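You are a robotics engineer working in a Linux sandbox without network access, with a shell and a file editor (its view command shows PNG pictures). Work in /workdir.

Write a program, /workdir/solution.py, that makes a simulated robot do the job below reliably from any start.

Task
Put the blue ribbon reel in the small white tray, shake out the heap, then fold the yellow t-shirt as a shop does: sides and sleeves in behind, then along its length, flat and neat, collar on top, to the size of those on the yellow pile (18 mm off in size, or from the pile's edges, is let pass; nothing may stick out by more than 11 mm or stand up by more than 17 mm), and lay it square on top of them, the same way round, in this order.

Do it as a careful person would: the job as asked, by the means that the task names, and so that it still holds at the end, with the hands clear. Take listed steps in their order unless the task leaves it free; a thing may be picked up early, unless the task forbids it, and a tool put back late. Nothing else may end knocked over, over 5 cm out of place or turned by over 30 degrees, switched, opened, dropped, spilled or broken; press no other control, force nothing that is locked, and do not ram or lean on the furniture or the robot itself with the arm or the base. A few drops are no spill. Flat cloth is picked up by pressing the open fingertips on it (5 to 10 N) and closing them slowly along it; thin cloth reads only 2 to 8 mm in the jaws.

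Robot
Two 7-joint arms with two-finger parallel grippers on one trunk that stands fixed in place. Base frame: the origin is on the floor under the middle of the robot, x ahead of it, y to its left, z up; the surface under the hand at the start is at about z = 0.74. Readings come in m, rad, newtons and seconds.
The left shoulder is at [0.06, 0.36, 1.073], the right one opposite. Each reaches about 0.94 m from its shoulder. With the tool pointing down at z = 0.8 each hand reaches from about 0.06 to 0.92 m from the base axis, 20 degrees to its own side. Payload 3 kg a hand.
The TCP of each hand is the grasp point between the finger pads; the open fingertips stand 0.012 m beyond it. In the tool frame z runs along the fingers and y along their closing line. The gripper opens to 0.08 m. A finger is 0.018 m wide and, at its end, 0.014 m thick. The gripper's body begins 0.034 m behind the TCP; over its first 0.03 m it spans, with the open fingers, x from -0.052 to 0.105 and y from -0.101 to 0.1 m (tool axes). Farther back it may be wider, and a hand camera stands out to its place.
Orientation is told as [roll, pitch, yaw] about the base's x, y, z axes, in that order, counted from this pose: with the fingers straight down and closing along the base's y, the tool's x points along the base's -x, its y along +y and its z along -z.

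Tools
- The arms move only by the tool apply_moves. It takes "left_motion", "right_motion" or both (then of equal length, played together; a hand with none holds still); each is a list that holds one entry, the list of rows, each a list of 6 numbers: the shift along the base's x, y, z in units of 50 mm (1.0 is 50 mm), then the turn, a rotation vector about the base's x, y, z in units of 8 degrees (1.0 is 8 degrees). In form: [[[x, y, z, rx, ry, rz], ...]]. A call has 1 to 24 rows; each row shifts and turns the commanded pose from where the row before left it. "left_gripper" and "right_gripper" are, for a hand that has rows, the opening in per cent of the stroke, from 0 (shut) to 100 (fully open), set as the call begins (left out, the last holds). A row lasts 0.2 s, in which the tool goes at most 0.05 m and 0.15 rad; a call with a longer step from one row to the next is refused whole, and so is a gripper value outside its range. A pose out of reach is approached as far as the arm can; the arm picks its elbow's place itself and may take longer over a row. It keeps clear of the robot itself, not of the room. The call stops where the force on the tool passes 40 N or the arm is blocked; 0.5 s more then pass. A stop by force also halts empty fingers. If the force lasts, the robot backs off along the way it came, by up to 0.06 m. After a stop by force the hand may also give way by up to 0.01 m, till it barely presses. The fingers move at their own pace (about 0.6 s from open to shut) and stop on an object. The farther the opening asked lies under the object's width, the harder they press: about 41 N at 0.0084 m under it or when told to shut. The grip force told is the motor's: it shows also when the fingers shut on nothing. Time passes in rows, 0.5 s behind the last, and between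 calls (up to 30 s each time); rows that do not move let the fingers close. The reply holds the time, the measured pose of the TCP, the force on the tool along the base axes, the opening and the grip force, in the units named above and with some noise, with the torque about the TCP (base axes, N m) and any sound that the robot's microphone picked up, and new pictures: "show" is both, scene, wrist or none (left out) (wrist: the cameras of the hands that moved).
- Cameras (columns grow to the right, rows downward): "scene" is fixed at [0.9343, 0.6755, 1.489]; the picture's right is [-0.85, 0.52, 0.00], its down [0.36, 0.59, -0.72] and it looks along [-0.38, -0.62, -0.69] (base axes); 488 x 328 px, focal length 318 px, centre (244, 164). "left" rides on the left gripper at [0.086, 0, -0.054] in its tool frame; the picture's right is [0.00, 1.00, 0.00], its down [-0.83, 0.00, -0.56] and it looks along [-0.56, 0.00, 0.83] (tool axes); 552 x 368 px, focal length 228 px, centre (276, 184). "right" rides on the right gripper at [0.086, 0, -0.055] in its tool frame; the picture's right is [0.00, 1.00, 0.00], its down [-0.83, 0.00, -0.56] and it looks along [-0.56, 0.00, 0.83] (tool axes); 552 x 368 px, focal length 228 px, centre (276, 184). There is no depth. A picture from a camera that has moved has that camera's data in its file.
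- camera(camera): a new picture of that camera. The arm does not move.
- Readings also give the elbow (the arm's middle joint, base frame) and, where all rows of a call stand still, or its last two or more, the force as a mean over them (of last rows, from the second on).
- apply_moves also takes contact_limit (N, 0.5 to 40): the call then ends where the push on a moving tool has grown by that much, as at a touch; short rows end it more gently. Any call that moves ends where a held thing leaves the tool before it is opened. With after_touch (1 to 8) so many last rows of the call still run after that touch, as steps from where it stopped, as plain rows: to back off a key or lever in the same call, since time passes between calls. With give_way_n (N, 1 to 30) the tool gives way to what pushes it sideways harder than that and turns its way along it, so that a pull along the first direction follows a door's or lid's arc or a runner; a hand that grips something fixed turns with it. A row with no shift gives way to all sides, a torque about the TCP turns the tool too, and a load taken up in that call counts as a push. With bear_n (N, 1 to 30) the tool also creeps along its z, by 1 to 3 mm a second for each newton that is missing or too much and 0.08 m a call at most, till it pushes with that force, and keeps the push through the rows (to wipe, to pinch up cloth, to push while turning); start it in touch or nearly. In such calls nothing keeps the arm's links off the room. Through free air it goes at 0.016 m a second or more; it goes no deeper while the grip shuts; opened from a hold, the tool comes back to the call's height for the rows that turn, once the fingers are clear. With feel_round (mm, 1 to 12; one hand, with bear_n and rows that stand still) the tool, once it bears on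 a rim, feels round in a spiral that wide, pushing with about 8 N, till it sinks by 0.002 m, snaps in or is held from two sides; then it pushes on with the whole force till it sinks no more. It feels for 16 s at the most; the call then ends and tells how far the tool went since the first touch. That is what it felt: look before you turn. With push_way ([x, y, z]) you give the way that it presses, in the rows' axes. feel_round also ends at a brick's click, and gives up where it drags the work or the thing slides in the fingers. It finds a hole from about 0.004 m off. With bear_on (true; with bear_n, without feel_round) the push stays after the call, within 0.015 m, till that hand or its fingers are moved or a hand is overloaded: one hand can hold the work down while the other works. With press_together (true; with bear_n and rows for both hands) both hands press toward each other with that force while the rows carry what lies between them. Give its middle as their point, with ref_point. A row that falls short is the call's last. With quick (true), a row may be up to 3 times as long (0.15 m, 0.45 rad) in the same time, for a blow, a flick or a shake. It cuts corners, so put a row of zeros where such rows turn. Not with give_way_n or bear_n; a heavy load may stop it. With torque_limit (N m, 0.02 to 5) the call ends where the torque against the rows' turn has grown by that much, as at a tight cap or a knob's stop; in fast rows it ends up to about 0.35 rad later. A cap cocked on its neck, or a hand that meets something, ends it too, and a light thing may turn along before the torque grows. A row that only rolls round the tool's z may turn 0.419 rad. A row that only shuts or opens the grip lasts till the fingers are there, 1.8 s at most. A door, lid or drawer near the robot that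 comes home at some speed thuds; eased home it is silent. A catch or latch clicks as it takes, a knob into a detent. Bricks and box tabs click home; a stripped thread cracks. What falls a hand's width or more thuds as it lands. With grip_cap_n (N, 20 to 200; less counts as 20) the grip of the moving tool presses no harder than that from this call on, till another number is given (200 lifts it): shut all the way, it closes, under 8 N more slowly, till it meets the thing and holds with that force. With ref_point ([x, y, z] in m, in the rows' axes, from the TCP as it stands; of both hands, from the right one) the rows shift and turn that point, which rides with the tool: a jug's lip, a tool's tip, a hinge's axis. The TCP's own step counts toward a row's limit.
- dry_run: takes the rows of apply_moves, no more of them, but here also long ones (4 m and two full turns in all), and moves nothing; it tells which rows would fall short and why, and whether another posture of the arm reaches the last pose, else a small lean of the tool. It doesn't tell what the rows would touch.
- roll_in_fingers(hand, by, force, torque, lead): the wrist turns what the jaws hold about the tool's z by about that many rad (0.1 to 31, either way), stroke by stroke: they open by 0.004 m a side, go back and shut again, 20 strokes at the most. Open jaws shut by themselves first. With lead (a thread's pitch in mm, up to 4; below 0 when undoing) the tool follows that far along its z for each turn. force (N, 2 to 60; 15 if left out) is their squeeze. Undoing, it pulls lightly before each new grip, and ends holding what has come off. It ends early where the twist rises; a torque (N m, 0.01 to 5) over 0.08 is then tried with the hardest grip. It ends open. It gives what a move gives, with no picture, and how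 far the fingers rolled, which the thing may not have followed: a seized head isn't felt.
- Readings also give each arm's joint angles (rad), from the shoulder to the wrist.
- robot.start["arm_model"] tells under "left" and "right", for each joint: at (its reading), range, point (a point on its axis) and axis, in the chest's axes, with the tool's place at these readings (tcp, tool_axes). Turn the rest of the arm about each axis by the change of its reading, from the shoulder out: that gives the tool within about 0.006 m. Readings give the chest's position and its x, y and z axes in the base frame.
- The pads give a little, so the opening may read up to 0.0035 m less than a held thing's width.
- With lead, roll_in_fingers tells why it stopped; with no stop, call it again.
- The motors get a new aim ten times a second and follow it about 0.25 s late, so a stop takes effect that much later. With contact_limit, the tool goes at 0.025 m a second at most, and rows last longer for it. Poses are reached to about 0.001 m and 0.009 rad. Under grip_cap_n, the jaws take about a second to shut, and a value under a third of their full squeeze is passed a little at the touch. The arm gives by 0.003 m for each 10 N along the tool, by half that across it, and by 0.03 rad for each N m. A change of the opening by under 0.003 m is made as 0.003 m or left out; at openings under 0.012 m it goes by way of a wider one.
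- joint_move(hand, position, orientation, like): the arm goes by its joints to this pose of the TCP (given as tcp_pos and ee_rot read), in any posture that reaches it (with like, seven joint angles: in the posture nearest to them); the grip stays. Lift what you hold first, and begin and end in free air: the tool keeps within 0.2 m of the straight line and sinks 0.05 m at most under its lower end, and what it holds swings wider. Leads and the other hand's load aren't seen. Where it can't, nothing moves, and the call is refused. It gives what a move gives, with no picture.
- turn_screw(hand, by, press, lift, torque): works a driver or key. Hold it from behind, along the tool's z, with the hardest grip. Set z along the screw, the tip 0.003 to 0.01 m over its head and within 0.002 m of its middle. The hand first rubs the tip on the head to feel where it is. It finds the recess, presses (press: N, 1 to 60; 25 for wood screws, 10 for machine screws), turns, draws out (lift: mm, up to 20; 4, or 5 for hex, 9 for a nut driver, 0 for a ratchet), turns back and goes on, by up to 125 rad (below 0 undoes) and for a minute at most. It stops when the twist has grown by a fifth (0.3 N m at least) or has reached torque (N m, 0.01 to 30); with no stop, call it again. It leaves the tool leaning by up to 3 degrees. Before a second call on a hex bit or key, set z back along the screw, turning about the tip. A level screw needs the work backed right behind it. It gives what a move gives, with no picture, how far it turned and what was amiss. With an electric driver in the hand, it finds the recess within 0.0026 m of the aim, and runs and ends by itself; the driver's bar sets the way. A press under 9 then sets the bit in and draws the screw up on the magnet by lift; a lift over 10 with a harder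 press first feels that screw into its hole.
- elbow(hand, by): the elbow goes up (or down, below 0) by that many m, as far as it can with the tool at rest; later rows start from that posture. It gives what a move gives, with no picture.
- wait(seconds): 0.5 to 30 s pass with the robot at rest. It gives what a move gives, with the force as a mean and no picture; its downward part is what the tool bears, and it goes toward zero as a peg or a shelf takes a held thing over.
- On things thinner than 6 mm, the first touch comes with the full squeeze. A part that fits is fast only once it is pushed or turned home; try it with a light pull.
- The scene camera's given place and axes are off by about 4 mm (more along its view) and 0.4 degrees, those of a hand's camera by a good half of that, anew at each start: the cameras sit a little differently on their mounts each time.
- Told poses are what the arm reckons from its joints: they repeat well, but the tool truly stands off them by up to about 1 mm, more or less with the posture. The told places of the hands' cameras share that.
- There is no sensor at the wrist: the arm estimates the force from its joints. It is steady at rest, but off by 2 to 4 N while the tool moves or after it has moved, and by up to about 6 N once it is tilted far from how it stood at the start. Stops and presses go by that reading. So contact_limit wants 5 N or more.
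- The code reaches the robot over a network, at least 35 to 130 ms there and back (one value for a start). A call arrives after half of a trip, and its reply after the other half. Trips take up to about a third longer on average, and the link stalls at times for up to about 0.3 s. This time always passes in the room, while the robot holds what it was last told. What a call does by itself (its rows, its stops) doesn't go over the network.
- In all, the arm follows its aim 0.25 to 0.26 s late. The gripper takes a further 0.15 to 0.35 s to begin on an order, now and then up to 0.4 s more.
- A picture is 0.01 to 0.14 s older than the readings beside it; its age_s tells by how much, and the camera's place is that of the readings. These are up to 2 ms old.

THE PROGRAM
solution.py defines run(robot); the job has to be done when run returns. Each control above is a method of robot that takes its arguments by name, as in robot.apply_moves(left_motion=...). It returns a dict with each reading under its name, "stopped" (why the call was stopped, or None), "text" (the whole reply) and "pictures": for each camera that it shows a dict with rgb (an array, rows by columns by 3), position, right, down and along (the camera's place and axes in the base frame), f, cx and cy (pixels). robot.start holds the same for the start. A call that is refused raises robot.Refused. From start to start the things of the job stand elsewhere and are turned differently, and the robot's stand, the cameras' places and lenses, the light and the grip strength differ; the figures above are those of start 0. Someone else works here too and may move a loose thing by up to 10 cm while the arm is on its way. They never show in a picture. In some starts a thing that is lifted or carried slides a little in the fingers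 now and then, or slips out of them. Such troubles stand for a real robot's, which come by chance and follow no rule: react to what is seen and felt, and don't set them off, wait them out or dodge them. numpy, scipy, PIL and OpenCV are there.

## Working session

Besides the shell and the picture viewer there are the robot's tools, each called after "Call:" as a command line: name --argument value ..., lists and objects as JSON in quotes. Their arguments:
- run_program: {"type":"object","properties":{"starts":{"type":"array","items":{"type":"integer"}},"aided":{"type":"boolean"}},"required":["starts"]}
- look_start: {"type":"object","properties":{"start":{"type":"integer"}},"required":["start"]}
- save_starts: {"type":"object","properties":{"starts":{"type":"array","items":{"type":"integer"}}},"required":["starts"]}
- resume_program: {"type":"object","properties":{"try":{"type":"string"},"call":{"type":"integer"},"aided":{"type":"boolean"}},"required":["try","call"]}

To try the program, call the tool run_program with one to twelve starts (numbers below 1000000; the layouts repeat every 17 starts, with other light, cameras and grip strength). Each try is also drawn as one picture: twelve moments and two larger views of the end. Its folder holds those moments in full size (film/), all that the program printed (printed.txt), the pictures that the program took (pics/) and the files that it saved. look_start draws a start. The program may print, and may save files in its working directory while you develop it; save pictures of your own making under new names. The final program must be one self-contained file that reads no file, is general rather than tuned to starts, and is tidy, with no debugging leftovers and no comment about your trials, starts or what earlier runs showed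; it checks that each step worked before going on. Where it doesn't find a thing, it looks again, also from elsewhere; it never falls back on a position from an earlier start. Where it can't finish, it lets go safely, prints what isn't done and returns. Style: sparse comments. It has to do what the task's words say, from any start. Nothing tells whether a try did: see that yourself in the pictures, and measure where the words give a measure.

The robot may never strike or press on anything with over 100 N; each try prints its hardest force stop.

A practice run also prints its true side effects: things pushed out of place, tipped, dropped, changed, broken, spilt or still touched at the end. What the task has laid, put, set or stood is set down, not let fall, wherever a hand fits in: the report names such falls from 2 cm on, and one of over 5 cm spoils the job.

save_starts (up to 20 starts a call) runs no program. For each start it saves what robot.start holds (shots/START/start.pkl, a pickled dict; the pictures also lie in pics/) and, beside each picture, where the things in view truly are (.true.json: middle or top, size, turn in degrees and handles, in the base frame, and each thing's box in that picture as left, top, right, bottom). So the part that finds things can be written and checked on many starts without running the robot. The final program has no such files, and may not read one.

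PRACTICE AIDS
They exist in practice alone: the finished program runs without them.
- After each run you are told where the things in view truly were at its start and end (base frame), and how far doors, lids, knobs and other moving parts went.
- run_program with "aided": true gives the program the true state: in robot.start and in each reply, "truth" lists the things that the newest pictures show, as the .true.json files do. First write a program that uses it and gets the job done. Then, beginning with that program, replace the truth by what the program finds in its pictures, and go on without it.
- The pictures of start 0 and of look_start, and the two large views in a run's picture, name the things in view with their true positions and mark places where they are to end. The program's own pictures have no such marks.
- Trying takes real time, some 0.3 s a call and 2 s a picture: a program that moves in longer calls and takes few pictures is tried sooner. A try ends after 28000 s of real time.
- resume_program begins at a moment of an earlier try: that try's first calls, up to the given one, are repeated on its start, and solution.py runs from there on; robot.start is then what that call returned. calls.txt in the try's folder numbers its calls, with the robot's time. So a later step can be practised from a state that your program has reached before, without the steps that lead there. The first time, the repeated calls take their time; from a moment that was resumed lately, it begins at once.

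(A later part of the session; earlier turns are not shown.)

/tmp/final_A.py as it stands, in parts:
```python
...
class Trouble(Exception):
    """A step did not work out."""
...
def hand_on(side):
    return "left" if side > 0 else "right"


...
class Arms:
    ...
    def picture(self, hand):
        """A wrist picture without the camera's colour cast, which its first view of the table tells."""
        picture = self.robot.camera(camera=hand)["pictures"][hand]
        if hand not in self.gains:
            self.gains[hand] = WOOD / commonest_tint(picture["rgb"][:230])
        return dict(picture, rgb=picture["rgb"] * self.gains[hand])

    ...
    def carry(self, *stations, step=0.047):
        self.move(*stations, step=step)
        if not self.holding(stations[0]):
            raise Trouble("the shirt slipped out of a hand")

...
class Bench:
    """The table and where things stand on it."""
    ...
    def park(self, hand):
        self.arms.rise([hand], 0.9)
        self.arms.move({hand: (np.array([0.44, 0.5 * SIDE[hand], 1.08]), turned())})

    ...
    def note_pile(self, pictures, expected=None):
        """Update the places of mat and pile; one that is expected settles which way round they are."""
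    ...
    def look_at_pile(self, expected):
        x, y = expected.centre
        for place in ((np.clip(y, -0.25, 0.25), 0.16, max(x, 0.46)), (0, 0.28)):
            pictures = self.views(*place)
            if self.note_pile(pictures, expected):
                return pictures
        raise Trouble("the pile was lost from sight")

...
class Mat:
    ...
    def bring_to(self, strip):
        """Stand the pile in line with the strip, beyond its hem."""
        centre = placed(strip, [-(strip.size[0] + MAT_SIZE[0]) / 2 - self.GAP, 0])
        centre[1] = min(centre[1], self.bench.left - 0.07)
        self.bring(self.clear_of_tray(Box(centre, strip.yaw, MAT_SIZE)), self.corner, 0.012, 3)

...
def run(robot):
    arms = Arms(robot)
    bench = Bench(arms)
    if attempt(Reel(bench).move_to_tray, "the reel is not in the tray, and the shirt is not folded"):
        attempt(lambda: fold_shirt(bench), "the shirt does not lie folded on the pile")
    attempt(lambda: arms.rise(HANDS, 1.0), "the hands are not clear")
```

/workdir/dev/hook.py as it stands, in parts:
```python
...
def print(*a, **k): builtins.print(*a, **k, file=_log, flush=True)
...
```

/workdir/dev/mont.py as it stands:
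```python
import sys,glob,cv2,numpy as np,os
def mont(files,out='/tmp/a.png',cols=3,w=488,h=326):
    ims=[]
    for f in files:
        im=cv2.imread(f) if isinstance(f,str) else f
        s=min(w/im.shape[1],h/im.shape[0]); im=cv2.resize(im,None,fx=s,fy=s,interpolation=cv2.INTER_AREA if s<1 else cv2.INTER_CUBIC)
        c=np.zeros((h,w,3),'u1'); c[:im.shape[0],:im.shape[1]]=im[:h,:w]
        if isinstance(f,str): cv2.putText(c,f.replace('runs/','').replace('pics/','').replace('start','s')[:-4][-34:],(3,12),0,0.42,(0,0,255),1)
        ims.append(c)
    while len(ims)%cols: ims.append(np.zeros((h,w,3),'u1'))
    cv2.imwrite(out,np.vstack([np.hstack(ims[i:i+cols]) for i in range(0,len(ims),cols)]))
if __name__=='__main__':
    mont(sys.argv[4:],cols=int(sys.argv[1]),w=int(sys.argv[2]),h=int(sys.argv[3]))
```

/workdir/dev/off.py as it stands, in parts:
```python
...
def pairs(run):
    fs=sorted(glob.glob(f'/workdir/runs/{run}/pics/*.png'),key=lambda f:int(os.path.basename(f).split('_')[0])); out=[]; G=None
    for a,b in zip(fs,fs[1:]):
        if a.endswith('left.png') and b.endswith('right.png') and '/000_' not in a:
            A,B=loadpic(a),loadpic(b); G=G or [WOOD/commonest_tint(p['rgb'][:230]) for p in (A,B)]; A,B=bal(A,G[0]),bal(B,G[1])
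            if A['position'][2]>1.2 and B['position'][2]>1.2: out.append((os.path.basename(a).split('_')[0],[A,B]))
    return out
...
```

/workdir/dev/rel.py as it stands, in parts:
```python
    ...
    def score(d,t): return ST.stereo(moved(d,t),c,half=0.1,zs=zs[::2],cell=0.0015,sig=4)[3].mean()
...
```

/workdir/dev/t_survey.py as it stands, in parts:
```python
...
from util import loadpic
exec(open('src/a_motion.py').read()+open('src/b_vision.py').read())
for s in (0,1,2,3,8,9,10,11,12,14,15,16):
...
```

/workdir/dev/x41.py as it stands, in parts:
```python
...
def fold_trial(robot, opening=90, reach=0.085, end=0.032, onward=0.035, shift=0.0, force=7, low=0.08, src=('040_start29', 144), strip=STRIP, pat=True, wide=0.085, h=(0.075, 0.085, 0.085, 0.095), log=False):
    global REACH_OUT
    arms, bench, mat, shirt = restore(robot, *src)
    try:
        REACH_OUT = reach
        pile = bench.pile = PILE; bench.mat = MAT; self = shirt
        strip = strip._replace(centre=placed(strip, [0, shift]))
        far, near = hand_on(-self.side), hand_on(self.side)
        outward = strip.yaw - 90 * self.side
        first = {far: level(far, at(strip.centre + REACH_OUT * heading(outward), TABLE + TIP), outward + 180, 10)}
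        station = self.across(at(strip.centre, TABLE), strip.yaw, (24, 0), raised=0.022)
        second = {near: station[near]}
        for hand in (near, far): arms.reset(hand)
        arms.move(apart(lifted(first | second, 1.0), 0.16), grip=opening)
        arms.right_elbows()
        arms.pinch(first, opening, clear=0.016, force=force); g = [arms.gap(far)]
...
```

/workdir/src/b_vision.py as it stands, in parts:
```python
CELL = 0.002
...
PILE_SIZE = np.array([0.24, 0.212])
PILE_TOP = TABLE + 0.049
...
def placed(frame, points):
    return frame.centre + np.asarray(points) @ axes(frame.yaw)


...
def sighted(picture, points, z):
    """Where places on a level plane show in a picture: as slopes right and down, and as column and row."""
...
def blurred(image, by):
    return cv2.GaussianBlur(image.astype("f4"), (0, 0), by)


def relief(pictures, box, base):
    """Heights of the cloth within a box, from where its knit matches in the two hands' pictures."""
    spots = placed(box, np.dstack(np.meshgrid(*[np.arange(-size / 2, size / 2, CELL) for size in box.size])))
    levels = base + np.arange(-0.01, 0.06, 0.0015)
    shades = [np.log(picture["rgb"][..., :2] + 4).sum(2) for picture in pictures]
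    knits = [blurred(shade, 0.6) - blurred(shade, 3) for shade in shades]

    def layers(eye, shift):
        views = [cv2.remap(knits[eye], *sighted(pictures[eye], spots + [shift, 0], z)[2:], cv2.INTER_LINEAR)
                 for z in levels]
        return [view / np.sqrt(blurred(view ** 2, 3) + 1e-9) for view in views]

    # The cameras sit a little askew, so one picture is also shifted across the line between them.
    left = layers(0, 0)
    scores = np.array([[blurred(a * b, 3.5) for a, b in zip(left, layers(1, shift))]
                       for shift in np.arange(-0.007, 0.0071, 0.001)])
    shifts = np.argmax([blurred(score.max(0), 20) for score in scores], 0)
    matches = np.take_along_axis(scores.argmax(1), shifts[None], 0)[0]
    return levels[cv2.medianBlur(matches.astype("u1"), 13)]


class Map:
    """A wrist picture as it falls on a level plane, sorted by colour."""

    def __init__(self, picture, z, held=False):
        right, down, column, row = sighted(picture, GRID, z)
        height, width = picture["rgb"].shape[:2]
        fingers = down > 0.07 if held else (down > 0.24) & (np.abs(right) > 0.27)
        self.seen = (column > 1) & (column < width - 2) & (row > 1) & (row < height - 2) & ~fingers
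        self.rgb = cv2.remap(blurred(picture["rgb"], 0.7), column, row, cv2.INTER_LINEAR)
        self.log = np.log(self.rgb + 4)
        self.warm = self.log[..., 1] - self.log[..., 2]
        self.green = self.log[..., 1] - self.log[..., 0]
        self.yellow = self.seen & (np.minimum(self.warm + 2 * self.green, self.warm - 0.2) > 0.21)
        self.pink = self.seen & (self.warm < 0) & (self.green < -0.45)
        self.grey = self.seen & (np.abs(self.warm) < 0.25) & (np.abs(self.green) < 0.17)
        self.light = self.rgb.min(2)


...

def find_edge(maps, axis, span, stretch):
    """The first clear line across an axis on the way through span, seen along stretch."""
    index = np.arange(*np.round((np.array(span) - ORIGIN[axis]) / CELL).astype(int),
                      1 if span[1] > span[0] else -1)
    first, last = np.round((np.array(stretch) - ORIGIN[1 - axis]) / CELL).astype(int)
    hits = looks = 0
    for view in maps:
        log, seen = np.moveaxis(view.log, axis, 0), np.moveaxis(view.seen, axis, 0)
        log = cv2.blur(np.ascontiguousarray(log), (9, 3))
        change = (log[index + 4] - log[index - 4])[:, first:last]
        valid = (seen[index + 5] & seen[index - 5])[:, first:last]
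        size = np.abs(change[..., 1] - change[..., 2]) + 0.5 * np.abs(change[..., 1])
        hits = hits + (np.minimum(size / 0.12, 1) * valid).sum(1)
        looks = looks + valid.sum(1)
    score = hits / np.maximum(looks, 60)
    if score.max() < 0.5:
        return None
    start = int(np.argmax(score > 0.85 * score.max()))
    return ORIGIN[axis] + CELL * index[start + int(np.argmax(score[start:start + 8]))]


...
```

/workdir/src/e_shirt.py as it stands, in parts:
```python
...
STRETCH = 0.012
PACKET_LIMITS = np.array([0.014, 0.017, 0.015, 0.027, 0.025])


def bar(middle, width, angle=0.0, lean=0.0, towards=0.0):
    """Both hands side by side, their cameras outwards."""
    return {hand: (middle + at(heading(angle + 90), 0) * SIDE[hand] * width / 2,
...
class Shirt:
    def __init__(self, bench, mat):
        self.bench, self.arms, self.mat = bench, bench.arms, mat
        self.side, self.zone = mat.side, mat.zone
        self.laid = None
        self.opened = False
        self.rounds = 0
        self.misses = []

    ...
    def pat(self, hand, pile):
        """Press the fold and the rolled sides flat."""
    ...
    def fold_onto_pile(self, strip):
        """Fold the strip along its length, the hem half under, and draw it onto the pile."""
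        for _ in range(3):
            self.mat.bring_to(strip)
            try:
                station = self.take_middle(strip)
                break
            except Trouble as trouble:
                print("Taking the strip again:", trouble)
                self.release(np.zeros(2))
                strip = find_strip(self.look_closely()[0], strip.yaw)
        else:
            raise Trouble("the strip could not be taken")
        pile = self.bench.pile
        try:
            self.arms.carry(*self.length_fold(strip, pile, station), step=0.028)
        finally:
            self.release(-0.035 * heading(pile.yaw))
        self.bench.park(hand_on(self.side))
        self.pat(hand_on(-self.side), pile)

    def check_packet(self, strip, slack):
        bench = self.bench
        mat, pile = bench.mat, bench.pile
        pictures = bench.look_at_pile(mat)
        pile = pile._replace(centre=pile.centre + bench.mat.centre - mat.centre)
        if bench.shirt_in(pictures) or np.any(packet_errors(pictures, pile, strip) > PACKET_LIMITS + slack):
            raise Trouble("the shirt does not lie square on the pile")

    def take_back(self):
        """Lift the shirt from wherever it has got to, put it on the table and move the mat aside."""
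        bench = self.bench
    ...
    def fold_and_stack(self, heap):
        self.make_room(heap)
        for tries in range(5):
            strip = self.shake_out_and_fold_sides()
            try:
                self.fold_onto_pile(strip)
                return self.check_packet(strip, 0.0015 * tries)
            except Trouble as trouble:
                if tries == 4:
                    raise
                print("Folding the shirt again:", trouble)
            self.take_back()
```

View /tmp/a.png

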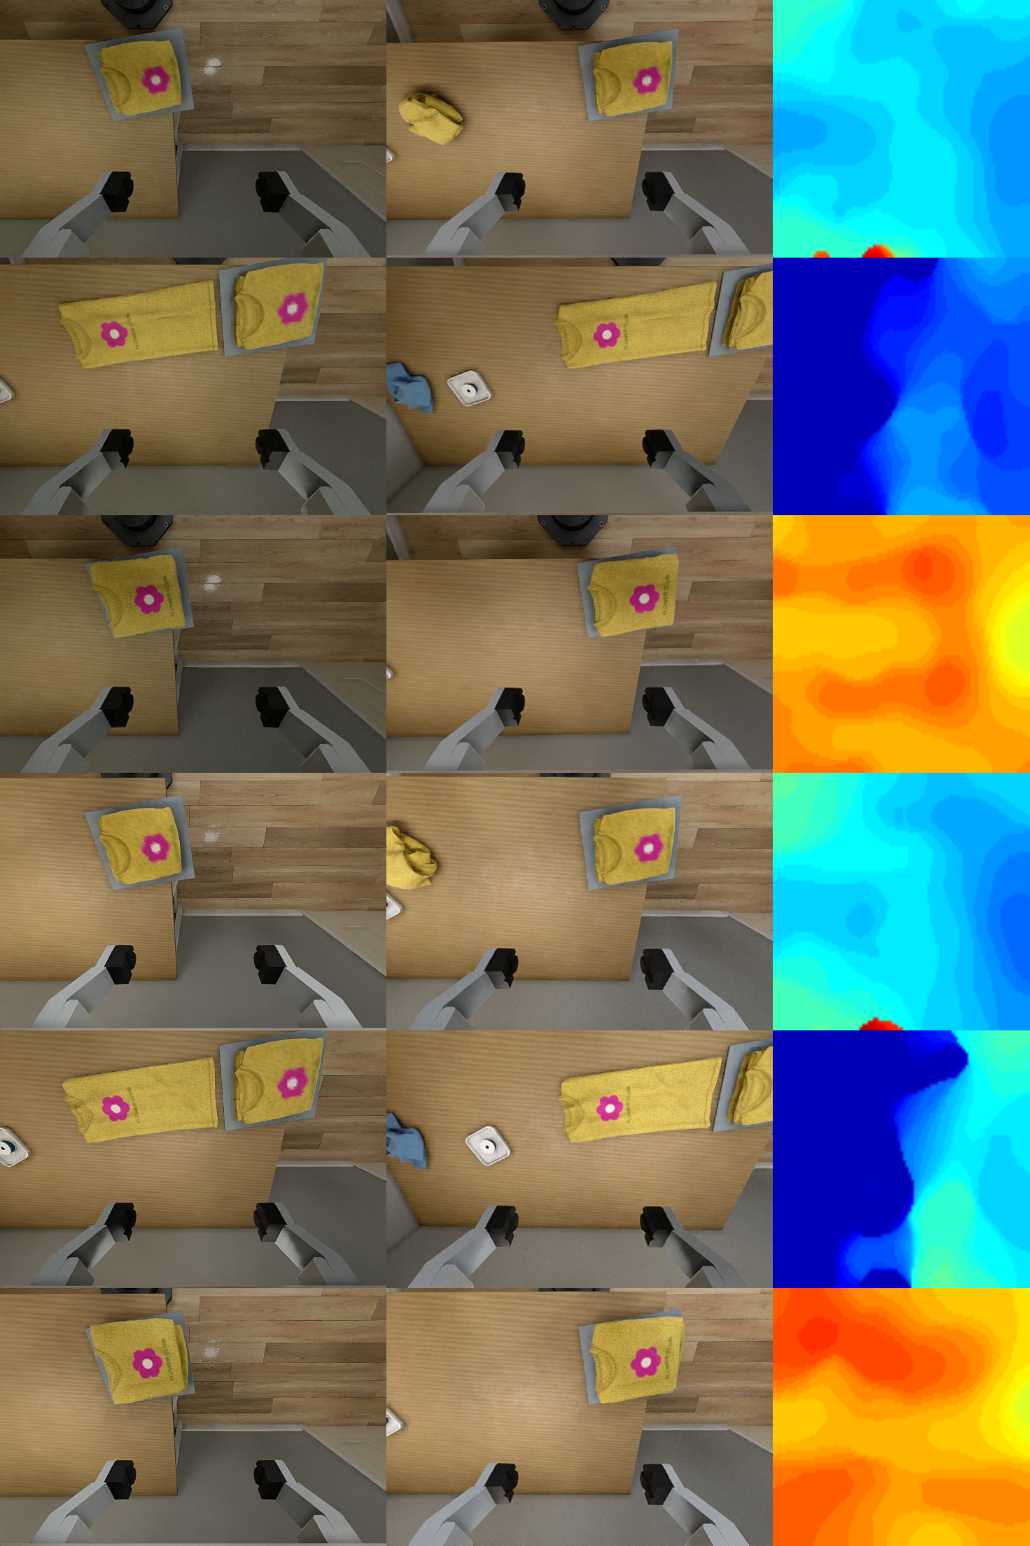

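```bash
cd /workdir; python3 - <<'E'
def sub(p,a,b):
    s=open(p).read(); assert s.count(a)==1,(p,a); open(p,'w').write(s.replace(a,b))
v='src/b_vision.py'; s=open(v).read()
old=s[s.index('def relief('):s.index('class Map:')]
s=s.replace(old,'')
s=s.replace('def find_edge(','''def pile_heights(pictures, pile):
    """Heights over the top of the pile, from where its knit matches in the two hands' pictures."""
    spots = placed(pile, np.dstack(np.meshgrid(*[np.arange(-half, half, CELL) for half in PILE_SIZE / 2 - 0.03])))
    levels = PILE_TOP + np.arange(-0.025, 0.06, 0.0015)
    shades = [np.log(picture["rgb"][..., :2] + 4).sum(2) for picture in pictures]
    knits = [blurred(shade, 0.6) - blurred(shade, 3) for shade in shades]

    def layers(eye, shift):
        views = [cv2.remap(knits[eye], *sighted(pictures[eye], spots + [shift, 0], z)[2:], cv2.INTER_LINEAR)
                 for z in levels]
        return [view / np.sqrt(blurred(view ** 2, 3) + 1e-9) for view in views]

    # The cameras sit a little askew, so one picture is also shifted across the line between them.
    fixed = layers(0, 0)
    scores = np.array([[blurred(first * second, 3.5) for first, second in zip(fixed, layers(1, shift))]
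                       for shift in np.arange(-0.009, 0.0091, 0.001)])
    shifts = np.argmax([blurred(score.max(0), 20) for score in scores], 0)
    matches = np.take_along_axis(scores.argmax(1), shifts[None], 0)[0]
    return levels[cv2.medianBlur(matches.astype("u1"), 13)]


def find_edge(''')
open(v,'w').write(s)
e='src/e_shirt.py'
sub(e,'''PACKET_LIMITS = np.array([0.014, 0.017, 0.015, 0.027, 0.025])
''','''PACKET_LIMITS = np.array([0.014, 0.017, 0.015, 0.027, 0.025])
# A flat folded shirt is 0.026 m thick.
PACKET_HEIGHT = 0.038
FOLDING_TRIES = 7
''')
sub(e,'''        self.laid = None
        self.opened = False
''','''        self.laid = None
        self.pile_level = PILE_TOP
        self.opened = False
''')
sub(e,'''        """Fold the strip along its length, the hem half under, and draw it onto the pile."""
        for _ in range(3):
            self.mat.bring_to(strip)
''','''        """Fold the strip along its length, the hem half under, and draw it onto the pile."""
        bench = self.bench
        for _ in range(3):
            self.mat.bring_to(strip)
            pictures = bench.look_at_pile(bench.mat)
            self.pile_level = np.median(pile_heights(pictures, bench.pile))
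''')
sub(e,'''        pile = self.bench.pile
        try:
            self.arms.carry(*self.length_fold''','''        pile = bench.pile
        try:
            self.arms.carry(*self.length_fold''')
sub(e,'''        self.bench.park(hand_on(self.side))
        self.pat(''','''        bench.park(hand_on(self.side))
        self.pat(''')
sub(e,'''            raise Trouble("the shirt does not lie square on the pile")
''','''            raise Trouble("the shirt does not lie square on the pile")
        if np.percentile(pile_heights(pictures, bench.pile), 98) > self.pile_level + PACKET_HEIGHT + slack:
            raise Trouble("the shirt does not lie flat")
''')
sub(e,'for tries in range(5):','for tries in range(FOLDING_TRIES):')
sub(e,'0.0015 * tries)','0.0015 * min(tries, 4))')
sub(e,'if tries == 4:','if tries == FOLDING_TRIES - 1:')
E
cat src/*.py > solution.py; python3 -m py_compile solution.py; rm -rf __pycache__; diff /tmp/final_A.py solution.py; awk 'length>120' solution.py
cat > /tmp/chk.py <<'E'
exec(open('/workdir/dev/off.py').read())
from multiprocessing import Pool
cv2.setNumThreads(1)
D=pickle.load(open('/tmp/D60.pkl','rb'))+pickle.load(open('/tmp/D56.pkl','rb'))
def one(run):
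    P=dict(pairs(run)); out=[]
    for d in D:
        if d['run']==run and d['packet'] is not None:
            def H(n):
                b=Bench(None); b.note_pile(P[n]); return pile_heights(P[n],b.pile)
            bare=np.median(H(d['ns'][1] if d['ns'][1]!=d['n'] else d['ns'][0])); K=H(d['ns'][2])
            out.append('%s/%s:%.0f/%.0f'%(run[9:],d['n'],(np.median(K)-bare)*1000,(np.percentile(K,98)-bare)*1000))
    return out
with Pool(2) as P: print('  '.join(sum(P.map(one,sorted({d['run'] for d in D}),1),[])))
E
python3 /tmp/chk.py
```

```text
431a432,444
> def sighted(picture, points, z):
>     """Where places on a level plane show in a picture: as slopes right and down, and as column and row."""
>     offset = np.dstack([points, np.full(points.shape[:2], z)]) - picture["position"]
>     depth = np.maximum(offset @ picture["along"], 1e-6)
>     right, down = offset @ picture["right"] / depth, offset @ picture["down"] / depth
>     column, row = picture["cx"] + picture["f"] * right - 0.5, picture["cy"] + picture["f"] * down - 0.5
>     return right, down, column.astype("f4"), row.astype("f4")
> 
> 
> def blurred(image, by):
>     return cv2.GaussianBlur(image.astype("f4"), (0, 0), by)
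> 
> 
436,440c449
<         offset = np.dstack([GRID, np.full(SHAPE, z)]) - picture["position"]
<         depth = np.maximum(offset @ picture["along"], 1e-6)
<         right, down = offset @ picture["right"] / depth, offset @ picture["down"] / depth
<         column = picture["cx"] + picture["f"] * right - 0.5
<         row = picture["cy"] + picture["f"] * down - 0.5
---
>         right, down, column, row = sighted(picture, GRID, z)
444,445c453
<         smooth = cv2.GaussianBlur(picture["rgb"].astype("f4"), (0, 0), 0.7)
<         self.rgb = cv2.remap(smooth, column.astype("f4"), row.astype("f4"), cv2.INTER_LINEAR)
---
>         self.rgb = cv2.remap(blurred(picture["rgb"], 0.7), column, row, cv2.INTER_LINEAR)
483a492,512
> def pile_heights(pictures, pile):
>     """Heights over the top of the pile, from where its knit matches in the two hands' pictures."""
>     spots = placed(pile, np.dstack(np.meshgrid(*[np.arange(-half, half, CELL) for half in PILE_SIZE / 2 - 0.03])))
>     levels = PILE_TOP + np.arange(-0.025, 0.06, 0.0015)
>     shades = [np.log(picture["rgb"][..., :2] + 4).sum(2) for picture in pictures]
>     knits = [blurred(shade, 0.6) - blurred(shade, 3) for shade in shades]
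> 
>     def layers(eye, shift):
>         views = [cv2.remap(knits[eye], *sighted(pictures[eye], spots + [shift, 0], z)[2:], cv2.INTER_LINEAR)
>                  for z in levels]
>         return [view / np.sqrt(blurred(view ** 2, 3) + 1e-9) for view in views]
> 
>     # The cameras sit a little askew, so one picture is also shifted across the line between them.
>     fixed = layers(0, 0)
>     scores = np.array([[blurred(first * second, 3.5) for first, second in zip(fixed, layers(1, shift))]
>                        for shift in np.arange(-0.009, 0.0091, 0.001)])
>     shifts = np.argmax([blurred(score.max(0), 20) for score in scores], 0)
>     matches = np.take_along_axis(scores.argmax(1), shifts[None], 0)[0]
>     return levels[cv2.medianBlur(matches.astype("u1"), 13)]
> 
> 
1054a1084,1086
> # A flat folded shirt is 0.026 m thick.
> PACKET_HEIGHT = 0.038
> FOLDING_TRIES = 7
1071a1104
>         self.pile_level = PILE_TOP
1411a1445
>         bench = self.bench
1413a1448,1449
>             pictures = bench.look_at_pile(bench.mat)
>             self.pile_level = np.median(pile_heights(pictures, bench.pile))
1423c1459
<         pile = self.bench.pile
---
>         pile = bench.pile
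1428c1464
<         self.bench.park(hand_on(self.side))
---
>         bench.park(hand_on(self.side))
1437a1474,1475
>         if np.percentile(pile_heights(pictures, bench.pile), 98) > self.pile_level + PACKET_HEIGHT + slack:
>             raise Trouble("the shirt does not lie flat")
1460c1498
<         for tries in range(5):
---
>         for tries in range(FOLDING_TRIES):
1464c1502
<                 return self.check_packet(strip, 0.0015 * tries)
---
>                 return self.check_packet(strip, 0.0015 * min(tries, 4))
1466c1504
<                 if tries == 4:
---
>                 if tries == FOLDING_TRIES - 1:
68/138:27/33  71/194:27/33  72/182:26/33  73/156:26/33  75/137:25/34  79/153:24/32  80/161:28/31  81/147:25/30  82/141:28/37  83/143:30/37  84/184:28/33  100/190:27/31  101/293:27/34  86/152:30/37  86/331:27/33  87/170:24/31  88/196:25/31  89/170:24/28  91/179:27/33  92/223:25/33  93/149:27/33  93/317:27/36  94/183:26/32  95/195:27/34  98/294:26/35  104/174:27/38  105/230:27/33  108/180:27/31  110/174:27/33  111/263:29/35  113/237:28/33  114/167:25/34  115/177:24/31  116/308:25/31  117/256:24/36  204/313:27/32  205/169:24/31  207/206:29/39  207/388:33/39  208/194:25/36  210/320:27/33  210/514:27/32  211/180:24/30  211/404:24/31  211/597:27/36  211/809:24/33  211/1062:25/31  213/178:34/44  214/193:27/40  214/532:27/31  216/169:25/30  216/432:24/28  217/215:26/35  219/214:24/30  220/417:26/30
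```

Call:
run_program --starts '[308,311]'

```text
start 308: the program ran to its end; ended at 1005 s after 426 calls; force stops 0; side effects: none; picture: runs/061_start308/film.png
truly, at the start (base frame, m): blue ribbon reel middle [0.41, 0.139, 0.8], turned -88.0 degrees; small white tray top [0.651, -0.435, 0.744], turned -114.0 degrees; yellow t-shirt middle [0.602, 0.465, 0.775], its own corners (two of the hem, then the upper outer ends) [[0.661, 0.49, 0.741], [0.611, 0.442, 0.741], [0.497, 0.474, 0.742], [0.577, 0.503, 0.741]], the middle of its top edge [0.586, 0.486, 0.817], 17% lying open; folded yellow t-shirt middle [0.476, 0.141, 0.779], turned -87.0 degrees; folded yellow t-shirt middle [0.485, 0.145, 0.758], turned -89.0 degrees; grey pile mat middle [0.48, 0.142, 0.744], turned -88.0 degrees
truly, at the end (base frame, m): blue ribbon reel middle [0.654, -0.433, 0.755], turned -151.0 degrees; small white tray top [0.651, -0.435, 0.744], turned -114.0 degrees; yellow t-shirt middle [0.471, 0.143, 0.8], its own corners (two of the hem, then the upper outer ends) [[0.574, 0.207, 0.798], [0.583, 0.108, 0.798], [0.515, 0.194, 0.802], [0.521, 0.097, 0.799]], the middle of its top edge [0.592, 0.148, 0.793], 29% lying open
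Shaking the shirt out again: the sides are not folded neatly
Shaking the shirt out again: the left hand did not arrive

start 311: the program ran to its end; ended at 1294 s after 533 calls; force stops 3, the hardest at 40 N; side effects: none; picture: runs/061_start311/film.png
truly, at the start (base frame, m): blue ribbon reel middle [0.486, 0.139, 0.8], turned -97.0 degrees; small white tray top [0.685, -0.525, 0.744], turned -61.0 degrees; yellow t-shirt middle [0.742, 0.422, 0.775], its own corners (two of the hem, then the upper outer ends) [[0.8, 0.451, 0.741], [0.752, 0.4, 0.741], [0.637, 0.425, 0.742], [0.714, 0.459, 0.741]], the middle of its top edge [0.724, 0.442, 0.817], 17% lying open; folded yellow t-shirt middle [0.552, 0.13, 0.779], turned -97.0 degrees; folded yellow t-shirt middle [0.558, 0.125, 0.758], turned -98.0 degrees; grey pile mat middle [0.556, 0.13, 0.744], turned -97.0 degrees
truly, at the end (base frame, m): blue ribbon reel middle [0.685, -0.528, 0.755], turned -161.0 degrees; small white tray top [0.685, -0.525, 0.744], turned -61.0 degrees; yellow t-shirt middle [0.539, 0.136, 0.8], its own corners (two of the hem, then the upper outer ends) [[0.641, 0.177, 0.8], [0.648, 0.075, 0.798], [0.578, 0.188, 0.803], [0.58, 0.077, 0.799]], the middle of its top edge [0.662, 0.124, 0.79], 28% lying open; moss disc middle [0.829, 0.08, 1.492], turned -90.0 degrees
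Folding the shirt again: the shirt does not lie flat
Shaking the shirt out again: a pinch came up empty
Shaking the shirt out again: the shirt slipped out of a hand
Shaking the shirt out again: the shirt slipped out of a hand
```

```bash
cd /workdir; cp solution.py /tmp/final_B.py; python3 dev/final_eval.py /tmp/b.png 061_start308 061_start311 & python3 dev/hdata.py /tmp/D61.pkl 061; python3 dev/hshow.py /tmp/D61.pkl; wait; grep -n -i "stop" runs/061_start311/calls.txt | head
```

```text
061_start308 424 NameError("name 'relief' is not defined")
061_start311 202 NameError("name 'relief' is not defined")
061_start311 530 NameError("name 'relief' is not defined")
061_start308 ext [-121. -108.] [120. 109.] size [241. 217.] widths [199, 207, 213, 215, 217]
061_start311 ext [-134.  -99.] [114. 112.] size [248. 211.] widths [197, 196, 203, 210, 200]Traceback (most recent call last):
  File "/workdir/dev/hshow.py", line 13, in <module>
    cv2.imwrite('/tmp/a.png',np.vstack([np.hstack(ims[i:i+5]) for i in range(0,len(ims),5)]))
                             ~~~~~~~~~^^^^^^^^^^^^^^^^^^^^^^^^^^^^^^^^^^^^^^^^^^^^^^^^^^^^^^
    return _nx.concatenate(arrs, 0, dtype=dtype, casting=casting)
           ~~~~~~~~~~~~~~~^^^^^^^^^^^^^^^^^^^^^^^^^^^^^^^^^^^^^^^
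ValueError: need at least one array to concatenate
```

View /tmp/b.png

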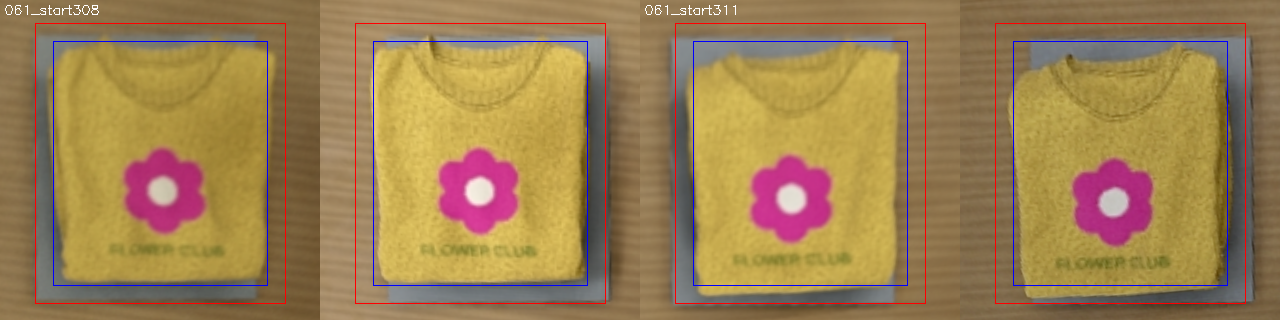

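View /tmp/a.png

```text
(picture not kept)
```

```bash
cd /workdir; cat > dev/hfin.py <<'E'
exec(open('/workdir/dev/off.py').read())
from multiprocessing import Pool
cv2.setNumThreads(1)
def one(run):
    P=pairs(run); sp=[abs(ps[0]['position'][1]-ps[1]['position'][1]) for n,ps in P]; out=[]; ims=[]
    pile=[abs(x-0.32)<0.005 for x in sp]
    def H(k):
        b=Bench(None); b.note_pile(P[k][1]); return pile_heights(P[k][1],b.pile)
    for k in range(2,len(P)):
        if pile[k] and pile[k-1] and 20<int(P[k][0])-int(P[k-1][0])<45 and any(abs(x-0.34)<0.005 for x in sp[max(k-5,0):k]):
            bare=np.median(H(k-1)); K=(H(k)-bare)*1000
            t='%s/%s: %.0f/%.0f'%(run[9:],P[k][0],np.median(K),np.percentile(K,98)); out.append(t)
            im=cv2.resize(cv2.applyColorMap(np.clip((K-10)/40*255,0,255).astype('u1'),cv2.COLORMAP_JET),(225,190)); cv2.putText(im,t,(2,14),0,0.5,(0,0,0),2); ims.append(im)
    return out,ims
with Pool(2) as P: R=P.map(one,sys.argv[1:],1)
for o,_ in R: print(o)
ims=sum([i for _,i in R],[])
while len(ims)%6: ims.append(0*ims[0])
cv2.imwrite('/tmp/a.png',np.vstack([np.hstack(ims[i:i+6]) for i in range(0,len(ims),6)]))
E
python3 dev/hfin.py 061_start308 061_start311
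```

```text
['308/466: 25/31']
['311/244: 27/39', '311/578: 24/30']
```

View /tmp/a.png

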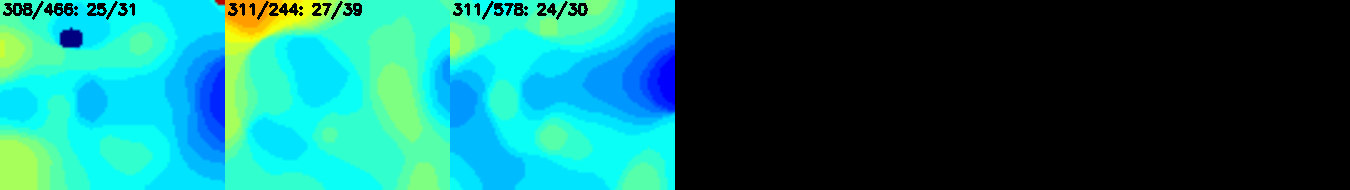

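Call:
run_program --starts '[306,309,314,315,317,318,320,321]'

```text
start 306: the program ran to its end; ended at 624 s after 285 calls; force stops 0; side effects: none; picture: runs/062_start306/film.png
truly, at the start (base frame, m): blue ribbon reel middle [0.455, 0.069, 0.8], turned -93.0 degrees; small white tray top [0.671, -0.472, 0.744], turned -53.0 degrees; yellow t-shirt middle [0.749, 0.419, 0.775], its own corners (two of the hem, then the upper outer ends) [[0.81, 0.44, 0.741], [0.756, 0.396, 0.741], [0.645, 0.437, 0.742], [0.727, 0.46, 0.741]], the middle of its top edge [0.734, 0.441, 0.817], 17% lying open; folded yellow t-shirt middle [0.521, 0.065, 0.779], turned -93.0 degrees; folded yellow t-shirt middle [0.527, 0.064, 0.758], turned -94.0 degrees; grey pile mat middle [0.525, 0.065, 0.744], turned -93.0 degrees
truly, at the end (base frame, m): blue ribbon reel middle [0.672, -0.474, 0.755], turned -143.0 degrees; small white tray top [0.671, -0.472, 0.744], turned -53.0 degrees; yellow t-shirt middle [0.512, 0.066, 0.8], its own corners (two of the hem, then the upper outer ends) [[0.618, 0.099, 0.796], [0.622, 0.012, 0.799], [0.546, 0.119, 0.803], [0.55, 0.02, 0.799]], the middle of its top edge [0.633, 0.056, 0.794], 29% lying open
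Trying the reel again: the reel was lost from sight
Trying the reel again: a move was stopped: stopped in row 5 (right hand): the held thing left the tool; the commanded pose is now the measured one

start 309: the program ran to its end; ended at 1368 s after 550 calls; force stops 0; side effects: none; picture: runs/062_start309/film.png
truly, at the start (base frame, m): blue ribbon reel middle [0.402, -0.228, 0.8], turned -72.0 degrees; small white tray top [0.639, -0.71, 0.744], turned -63.0 degrees; yellow t-shirt middle [0.707, 0.171, 0.775], its own corners (two of the hem, then the upper outer ends) [[0.768, 0.194, 0.741], [0.715, 0.148, 0.741], [0.603, 0.185, 0.742], [0.684, 0.211, 0.741]], the middle of its top edge [0.692, 0.193, 0.817], 17% lying open; folded yellow t-shirt middle [0.465, -0.207, 0.779], turned -71.0 degrees; folded yellow t-shirt middle [0.472, -0.199, 0.758], turned -73.0 degrees; grey pile mat middle [0.468, -0.206, 0.744], turned -72.0 degrees; small white tray middle [0.639, -0.71, 0.75], turned -63.0 degrees
truly, at the end (base frame, m): blue ribbon reel middle [0.638, -0.711, 0.755], turned -124.0 degrees; small white tray top [0.64, -0.711, 0.744], turned -63.0 degrees; yellow t-shirt middle [0.461, -0.206, 0.8], its own corners (two of the hem, then the upper outer ends) [[0.555, -0.113, 0.797], [0.583, -0.228, 0.796], [0.501, -0.145, 0.799], [0.485, -0.248, 0.801]], the middle of its top edge [0.572, -0.151, 0.794], 29% lying open
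Trying the mat again: the left hand did not arrive
Shaking the shirt out again: the left hand did not arrive
Shaking the shirt out again: the left hand did not arrive
Shaking the shirt out again: the left hand did not arrive
Folding the shirt again: the shirt does not lie square on the pile
Shaking the shirt out again: the shirt slipped out of a hand
Shaking the shirt out again: a move was stopped: stopped in row 4 (left hand): the held thing left the tool; the commanded pose is now the measured one

start 314: the program ran to its end; ended at 462 s after 198 calls; force stops 0; side effects: none; picture: runs/062_start314/film.png
truly, at the start (base frame, m): blue ribbon reel middle [0.399, 0.192, 0.8], turned -99.0 degrees; small white tray top [0.64, -0.453, 0.744], turned -75.0 degrees; yellow t-shirt middle [0.701, 0.466, 0.775], its own corners (two of the hem, then the upper outer ends) [[0.761, 0.49, 0.741], [0.71, 0.444, 0.741], [0.597, 0.479, 0.742], [0.677, 0.506, 0.741]], the middle of its top edge [0.685, 0.487, 0.817], 17% lying open; folded yellow t-shirt middle [0.465, 0.182, 0.779], turned -98.0 degrees; folded yellow t-shirt middle [0.471, 0.176, 0.758], turned -100.0 degrees; grey pile mat middle [0.469, 0.182, 0.744], turned -99.0 degrees
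truly, at the end (base frame, m): blue ribbon reel middle [0.642, -0.45, 0.755], turned -166.0 degrees; small white tray top [0.641, -0.453, 0.744], turned -75.0 degrees; yellow t-shirt middle [0.462, 0.189, 0.799], its own corners (two of the hem, then the upper outer ends) [[0.582, 0.222, 0.791], [0.57, 0.125, 0.795], [0.501, 0.229, 0.801], [0.504, 0.134, 0.799]], the middle of its top edge [0.577, 0.176, 0.793], 28% lying open

start 315: the program ran to its end; ended at 500 s after 222 calls; force stops 1, the hardest at 40 N; side effects: none; picture: runs/062_start315/film.png
truly, at the start (base frame, m): blue ribbon reel middle [0.393, 0.111, 0.8], turned -94.0 degrees; small white tray top [0.628, -0.473, 0.744], turned -113.0 degrees; yellow t-shirt middle [0.504, -0.203, 0.776], its own corners (two of the hem, then the upper outer ends) [[0.431, -0.199, 0.743], [0.516, -0.181, 0.76], [0.52, -0.304, 0.741], [0.45, -0.126, 0.741]], the middle of its top edge [0.597, -0.251, 0.742], 17% lying open; folded yellow t-shirt middle [0.459, 0.105, 0.779], turned -94.0 degrees; folded yellow t-shirt middle [0.465, 0.103, 0.758], turned -95.0 degrees; grey pile mat middle [0.463, 0.105, 0.744], turned -94.0 degrees; small white tray middle [0.628, -0.473, 0.75], turned -113.0 degrees
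truly, at the end (base frame, m): blue ribbon reel middle [0.626, -0.473, 0.755], turned -160.0 degrees; small white tray top [0.628, -0.473, 0.744], turned -113.0 degrees; yellow t-shirt middle [0.457, 0.105, 0.8], its own corners (two of the hem, then the upper outer ends) [[0.579, 0.143, 0.798], [0.557, 0.053, 0.801], [0.518, 0.14, 0.798], [0.473, 0.057, 0.803]], the middle of its top edge [0.579, 0.102, 0.793], 28% lying open
Trying the mat again: a move was stopped: stopped in row 4 (right hand): the force on the tool passed its limit at 40 N (the readings are from after the stop); the commanded pose is now the measured one

start 317: the program ran to its end; ended at 450 s after 197 calls; force stops 0; side effects: none; picture: runs/062_start317/film.png
truly, at the start (base frame, m): blue ribbon reel middle [0.542, 0.105, 0.8], turned -100.0 degrees; small white tray top [0.741, -0.538, 0.744], turned -85.0 degrees; yellow t-shirt middle [0.794, 0.368, 0.775], its own corners (two of the hem, then the upper outer ends) [[0.853, 0.395, 0.741], [0.804, 0.346, 0.741], [0.69, 0.376, 0.742], [0.768, 0.407, 0.741]], the middle of its top edge [0.778, 0.389, 0.817], 17% lying open; folded yellow t-shirt middle [0.607, 0.094, 0.779], turned -99.0 degrees; folded yellow t-shirt middle [0.613, 0.087, 0.758], turned -100.0 degrees; grey pile mat middle [0.611, 0.093, 0.744], turned -100.0 degrees
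truly, at the end (base frame, m): blue ribbon reel middle [0.741, -0.539, 0.755], turned -158.0 degrees; small white tray top [0.741, -0.538, 0.744], turned -85.0 degrees; yellow t-shirt middle [0.599, 0.094, 0.799], its own corners (two of the hem, then the upper outer ends) [[0.706, 0.12, 0.797], [0.698, 0.023, 0.798], [0.646, 0.137, 0.802], [0.629, 0.053, 0.799]], the middle of its top edge [0.717, 0.076, 0.793], 29% lying open

start 318: the program ran to its end; ended at 787 s after 327 calls; force stops 0; side effects: none; picture: runs/062_start318/film.png
truly, at the start (base frame, m): blue ribbon reel middle [0.543, 0.075, 0.8], turned -71.0 degrees; small white tray top [0.768, -0.56, 0.744], turned -106.0 degrees; yellow t-shirt middle [0.654, -0.253, 0.776], its own corners (two of the hem, then the upper outer ends) [[0.581, -0.249, 0.743], [0.666, -0.231, 0.76], [0.67, -0.354, 0.741], [0.6, -0.176, 0.741]], the middle of its top edge [0.747, -0.3, 0.742], 17% lying open; folded yellow t-shirt middle [0.606, 0.095, 0.779], turned -71.0 degrees; folded yellow t-shirt middle [0.613, 0.103, 0.758], turned -72.0 degrees; grey pile mat middle [0.61, 0.097, 0.744], turned -71.0 degrees
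truly, at the end (base frame, m): blue ribbon reel middle [0.768, -0.561, 0.755], turned -129.0 degrees; small white tray top [0.769, -0.56, 0.744], turned -106.0 degrees; yellow t-shirt middle [0.605, 0.103, 0.8], its own corners (two of the hem, then the upper outer ends) [[0.688, 0.21, 0.799], [0.719, 0.105, 0.8], [0.631, 0.15, 0.797], [0.646, 0.072, 0.812]], the middle of its top edge [0.721, 0.13, 0.794], 29% lying open
Shaking the shirt out again: a move was stopped: stopped in row 4 (left hand): the held thing left the tool; the commanded pose is now the measured one

start 320: the program ran to its end; ended at 488 s after 214 calls; force stops 0; side effects: none; picture: runs/062_start320/film.png
truly, at the start (base frame, m): blue ribbon reel middle [0.478, 0.109, 0.8], turned -105.0 degrees; small white tray top [0.676, -0.526, 0.744], turned -86.0 degrees; yellow t-shirt middle [0.734, 0.428, 0.775], its own corners (two of the hem, then the upper outer ends) [[0.794, 0.453, 0.741], [0.742, 0.406, 0.741], [0.63, 0.441, 0.742], [0.71, 0.468, 0.741]], the middle of its top edge [0.718, 0.45, 0.817], 17% lying open; folded yellow t-shirt middle [0.542, 0.092, 0.779], turned -104.0 degrees; folded yellow t-shirt middle [0.548, 0.087, 0.758], turned -105.0 degrees; grey pile mat middle [0.546, 0.091, 0.744], turned -105.0 degrees
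truly, at the end (base frame, m): blue ribbon reel middle [0.676, -0.526, 0.755], turned -168.0 degrees; small white tray top [0.676, -0.526, 0.744], turned -86.0 degrees; yellow t-shirt middle [0.532, 0.088, 0.8], its own corners (two of the hem, then the upper outer ends) [[0.663, 0.109, 0.798], [0.624, -0.006, 0.798], [0.569, 0.119, 0.804], [0.567, 0.047, 0.799]], the middle of its top edge [0.647, 0.056, 0.796], 29% lying open

start 321: the program ran to its end; ended at 772 s after 304 calls; force stops 0; side effects: none; picture: runs/062_start321/film.png
truly, at the start (base frame, m): blue ribbon reel middle [0.511, -0.152, 0.8], turned -91.0 degrees; small white tray top [0.725, -0.792, 0.744], turned -70.0 degrees; yellow t-shirt middle [0.806, 0.17, 0.775], its own corners (two of the hem, then the upper outer ends) [[0.865, 0.197, 0.741], [0.816, 0.148, 0.741], [0.702, 0.177, 0.742], [0.78, 0.208, 0.741]], the middle of its top edge [0.789, 0.19, 0.817], 17% lying open; folded yellow t-shirt middle [0.577, -0.153, 0.779], turned -90.0 degrees; folded yellow t-shirt middle [0.583, -0.151, 0.758], turned -91.0 degrees; grey pile mat middle [0.581, -0.152, 0.744], turned -91.0 degrees
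truly, at the end (base frame, m): blue ribbon reel middle [0.727, -0.793, 0.755], turned -148.0 degrees; small white tray top [0.726, -0.792, 0.744], turned -70.0 degrees; yellow t-shirt middle [0.569, -0.142, 0.8], its own corners (two of the hem, then the upper outer ends) [[0.675, -0.077, 0.8], [0.676, -0.2, 0.796], [0.608, -0.09, 0.799], [0.599, -0.187, 0.804]], the middle of its top edge [0.694, -0.143, 0.791], 29% lying open
Trying the heap again: the left hand did not arrive
```

```bash
cd /workdir; R=$(cd runs; ls -d 062_*); python3 dev/final_eval.py /tmp/b.png $R; python3 dev/hfin.py $R; cmp solution.py runs/062_start306/solution.py && cmp solution.py runs/061_start308/solution.py && echo same file; cat runs/061_start311/printed.txt; head -5 runs/061_start311/calls.txt; grep -n "open(\|imread\|pickle\|truth\|imwrite" solution.py; grep -n "#" solution.py
```

```text
062_start306 ext [-125. -110.] [116. 107.] size [241. 217.] widths [205, 205, 208, 214, 214]
062_start309 ext [-128. -103.] [121. 114.] size [249. 217.] widths [203, 206, 208, 214, 214]
062_start314 ext [-132. -101.] [115. 120.] size [247. 221.] widths [196, 204, 214, 220, 221]
062_start315 ext [-126. -118.] [122. 102.] size [248. 220.] widths [208, 212, 215, 219, 217]
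062_start317 ext [-124. -110.] [117. 110.] size [241. 220.] widths [207, 206, 210, 216, 220]
062_start318 ext [-124. -106.] [117. 110.] size [241. 216.] widths [204, 203, 213, 214, 214]
062_start320 ext [-129. -126.] [124. 100.] size [253. 226.] widths [201, 209, 218, 226, 224]
062_start321 ext [-130. -105.] [116. 110.] size [246. 215.] widths [202, 205, 209, 213, 214]
['306/318: 27/32']
['309/326: 27/35', '309/596: 27/38']
['314/224: 25/35']
['315/243: 27/33']
['317/224: 24/32']
['318/356: 29/33']
['320/240: 25/37']
['321/339: 30/35']
same file
Folding the shirt again: the shirt does not lie flat
Shaking the shirt out again: a pinch came up empty
Shaking the shirt out again: the shirt slipped out of a hand
Shaking the shirt out again: the shirt slipped out of a hand
1 1.1 s wait
2 3.3 s apply_moves
3 3.4 s camera
4 3.5 s camera
5 6.4 s apply_moves
15:# The lower front edge of the shelf over the table: how far behind the table's near edge, and how high.
504:    # The cameras sit a little askew, so one picture is also shifted across the line between them.
559:# Half the outline of the flat shirt: from its middle towards the collar, and sideways.
564:# The side folds at hem and shoulder, a little narrower than the pile since they spread in the last fold.
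568:# Places to hold it by: where they lie on the outline, and which way is outwards there.
952:        # Nearer to the robot's middle, the arms cannot draw the shirt all the way onto the pile.
1071:# Pairs of marks to hang the shirt by (the second on the same or the other side), how far it then hangs down,
1072:# at what slant it is laid so that the next hold is within reach, and how much less neatly it lies afterwards.
1078:# The first pinch in the strip's middle draws it askew; the second makes up for that, by the side of the collar.
1084:# A flat folded shirt is 0.026 m thick.
1329:        # Only a shirt that last hung by its side has a hem smooth enough for folding.
```

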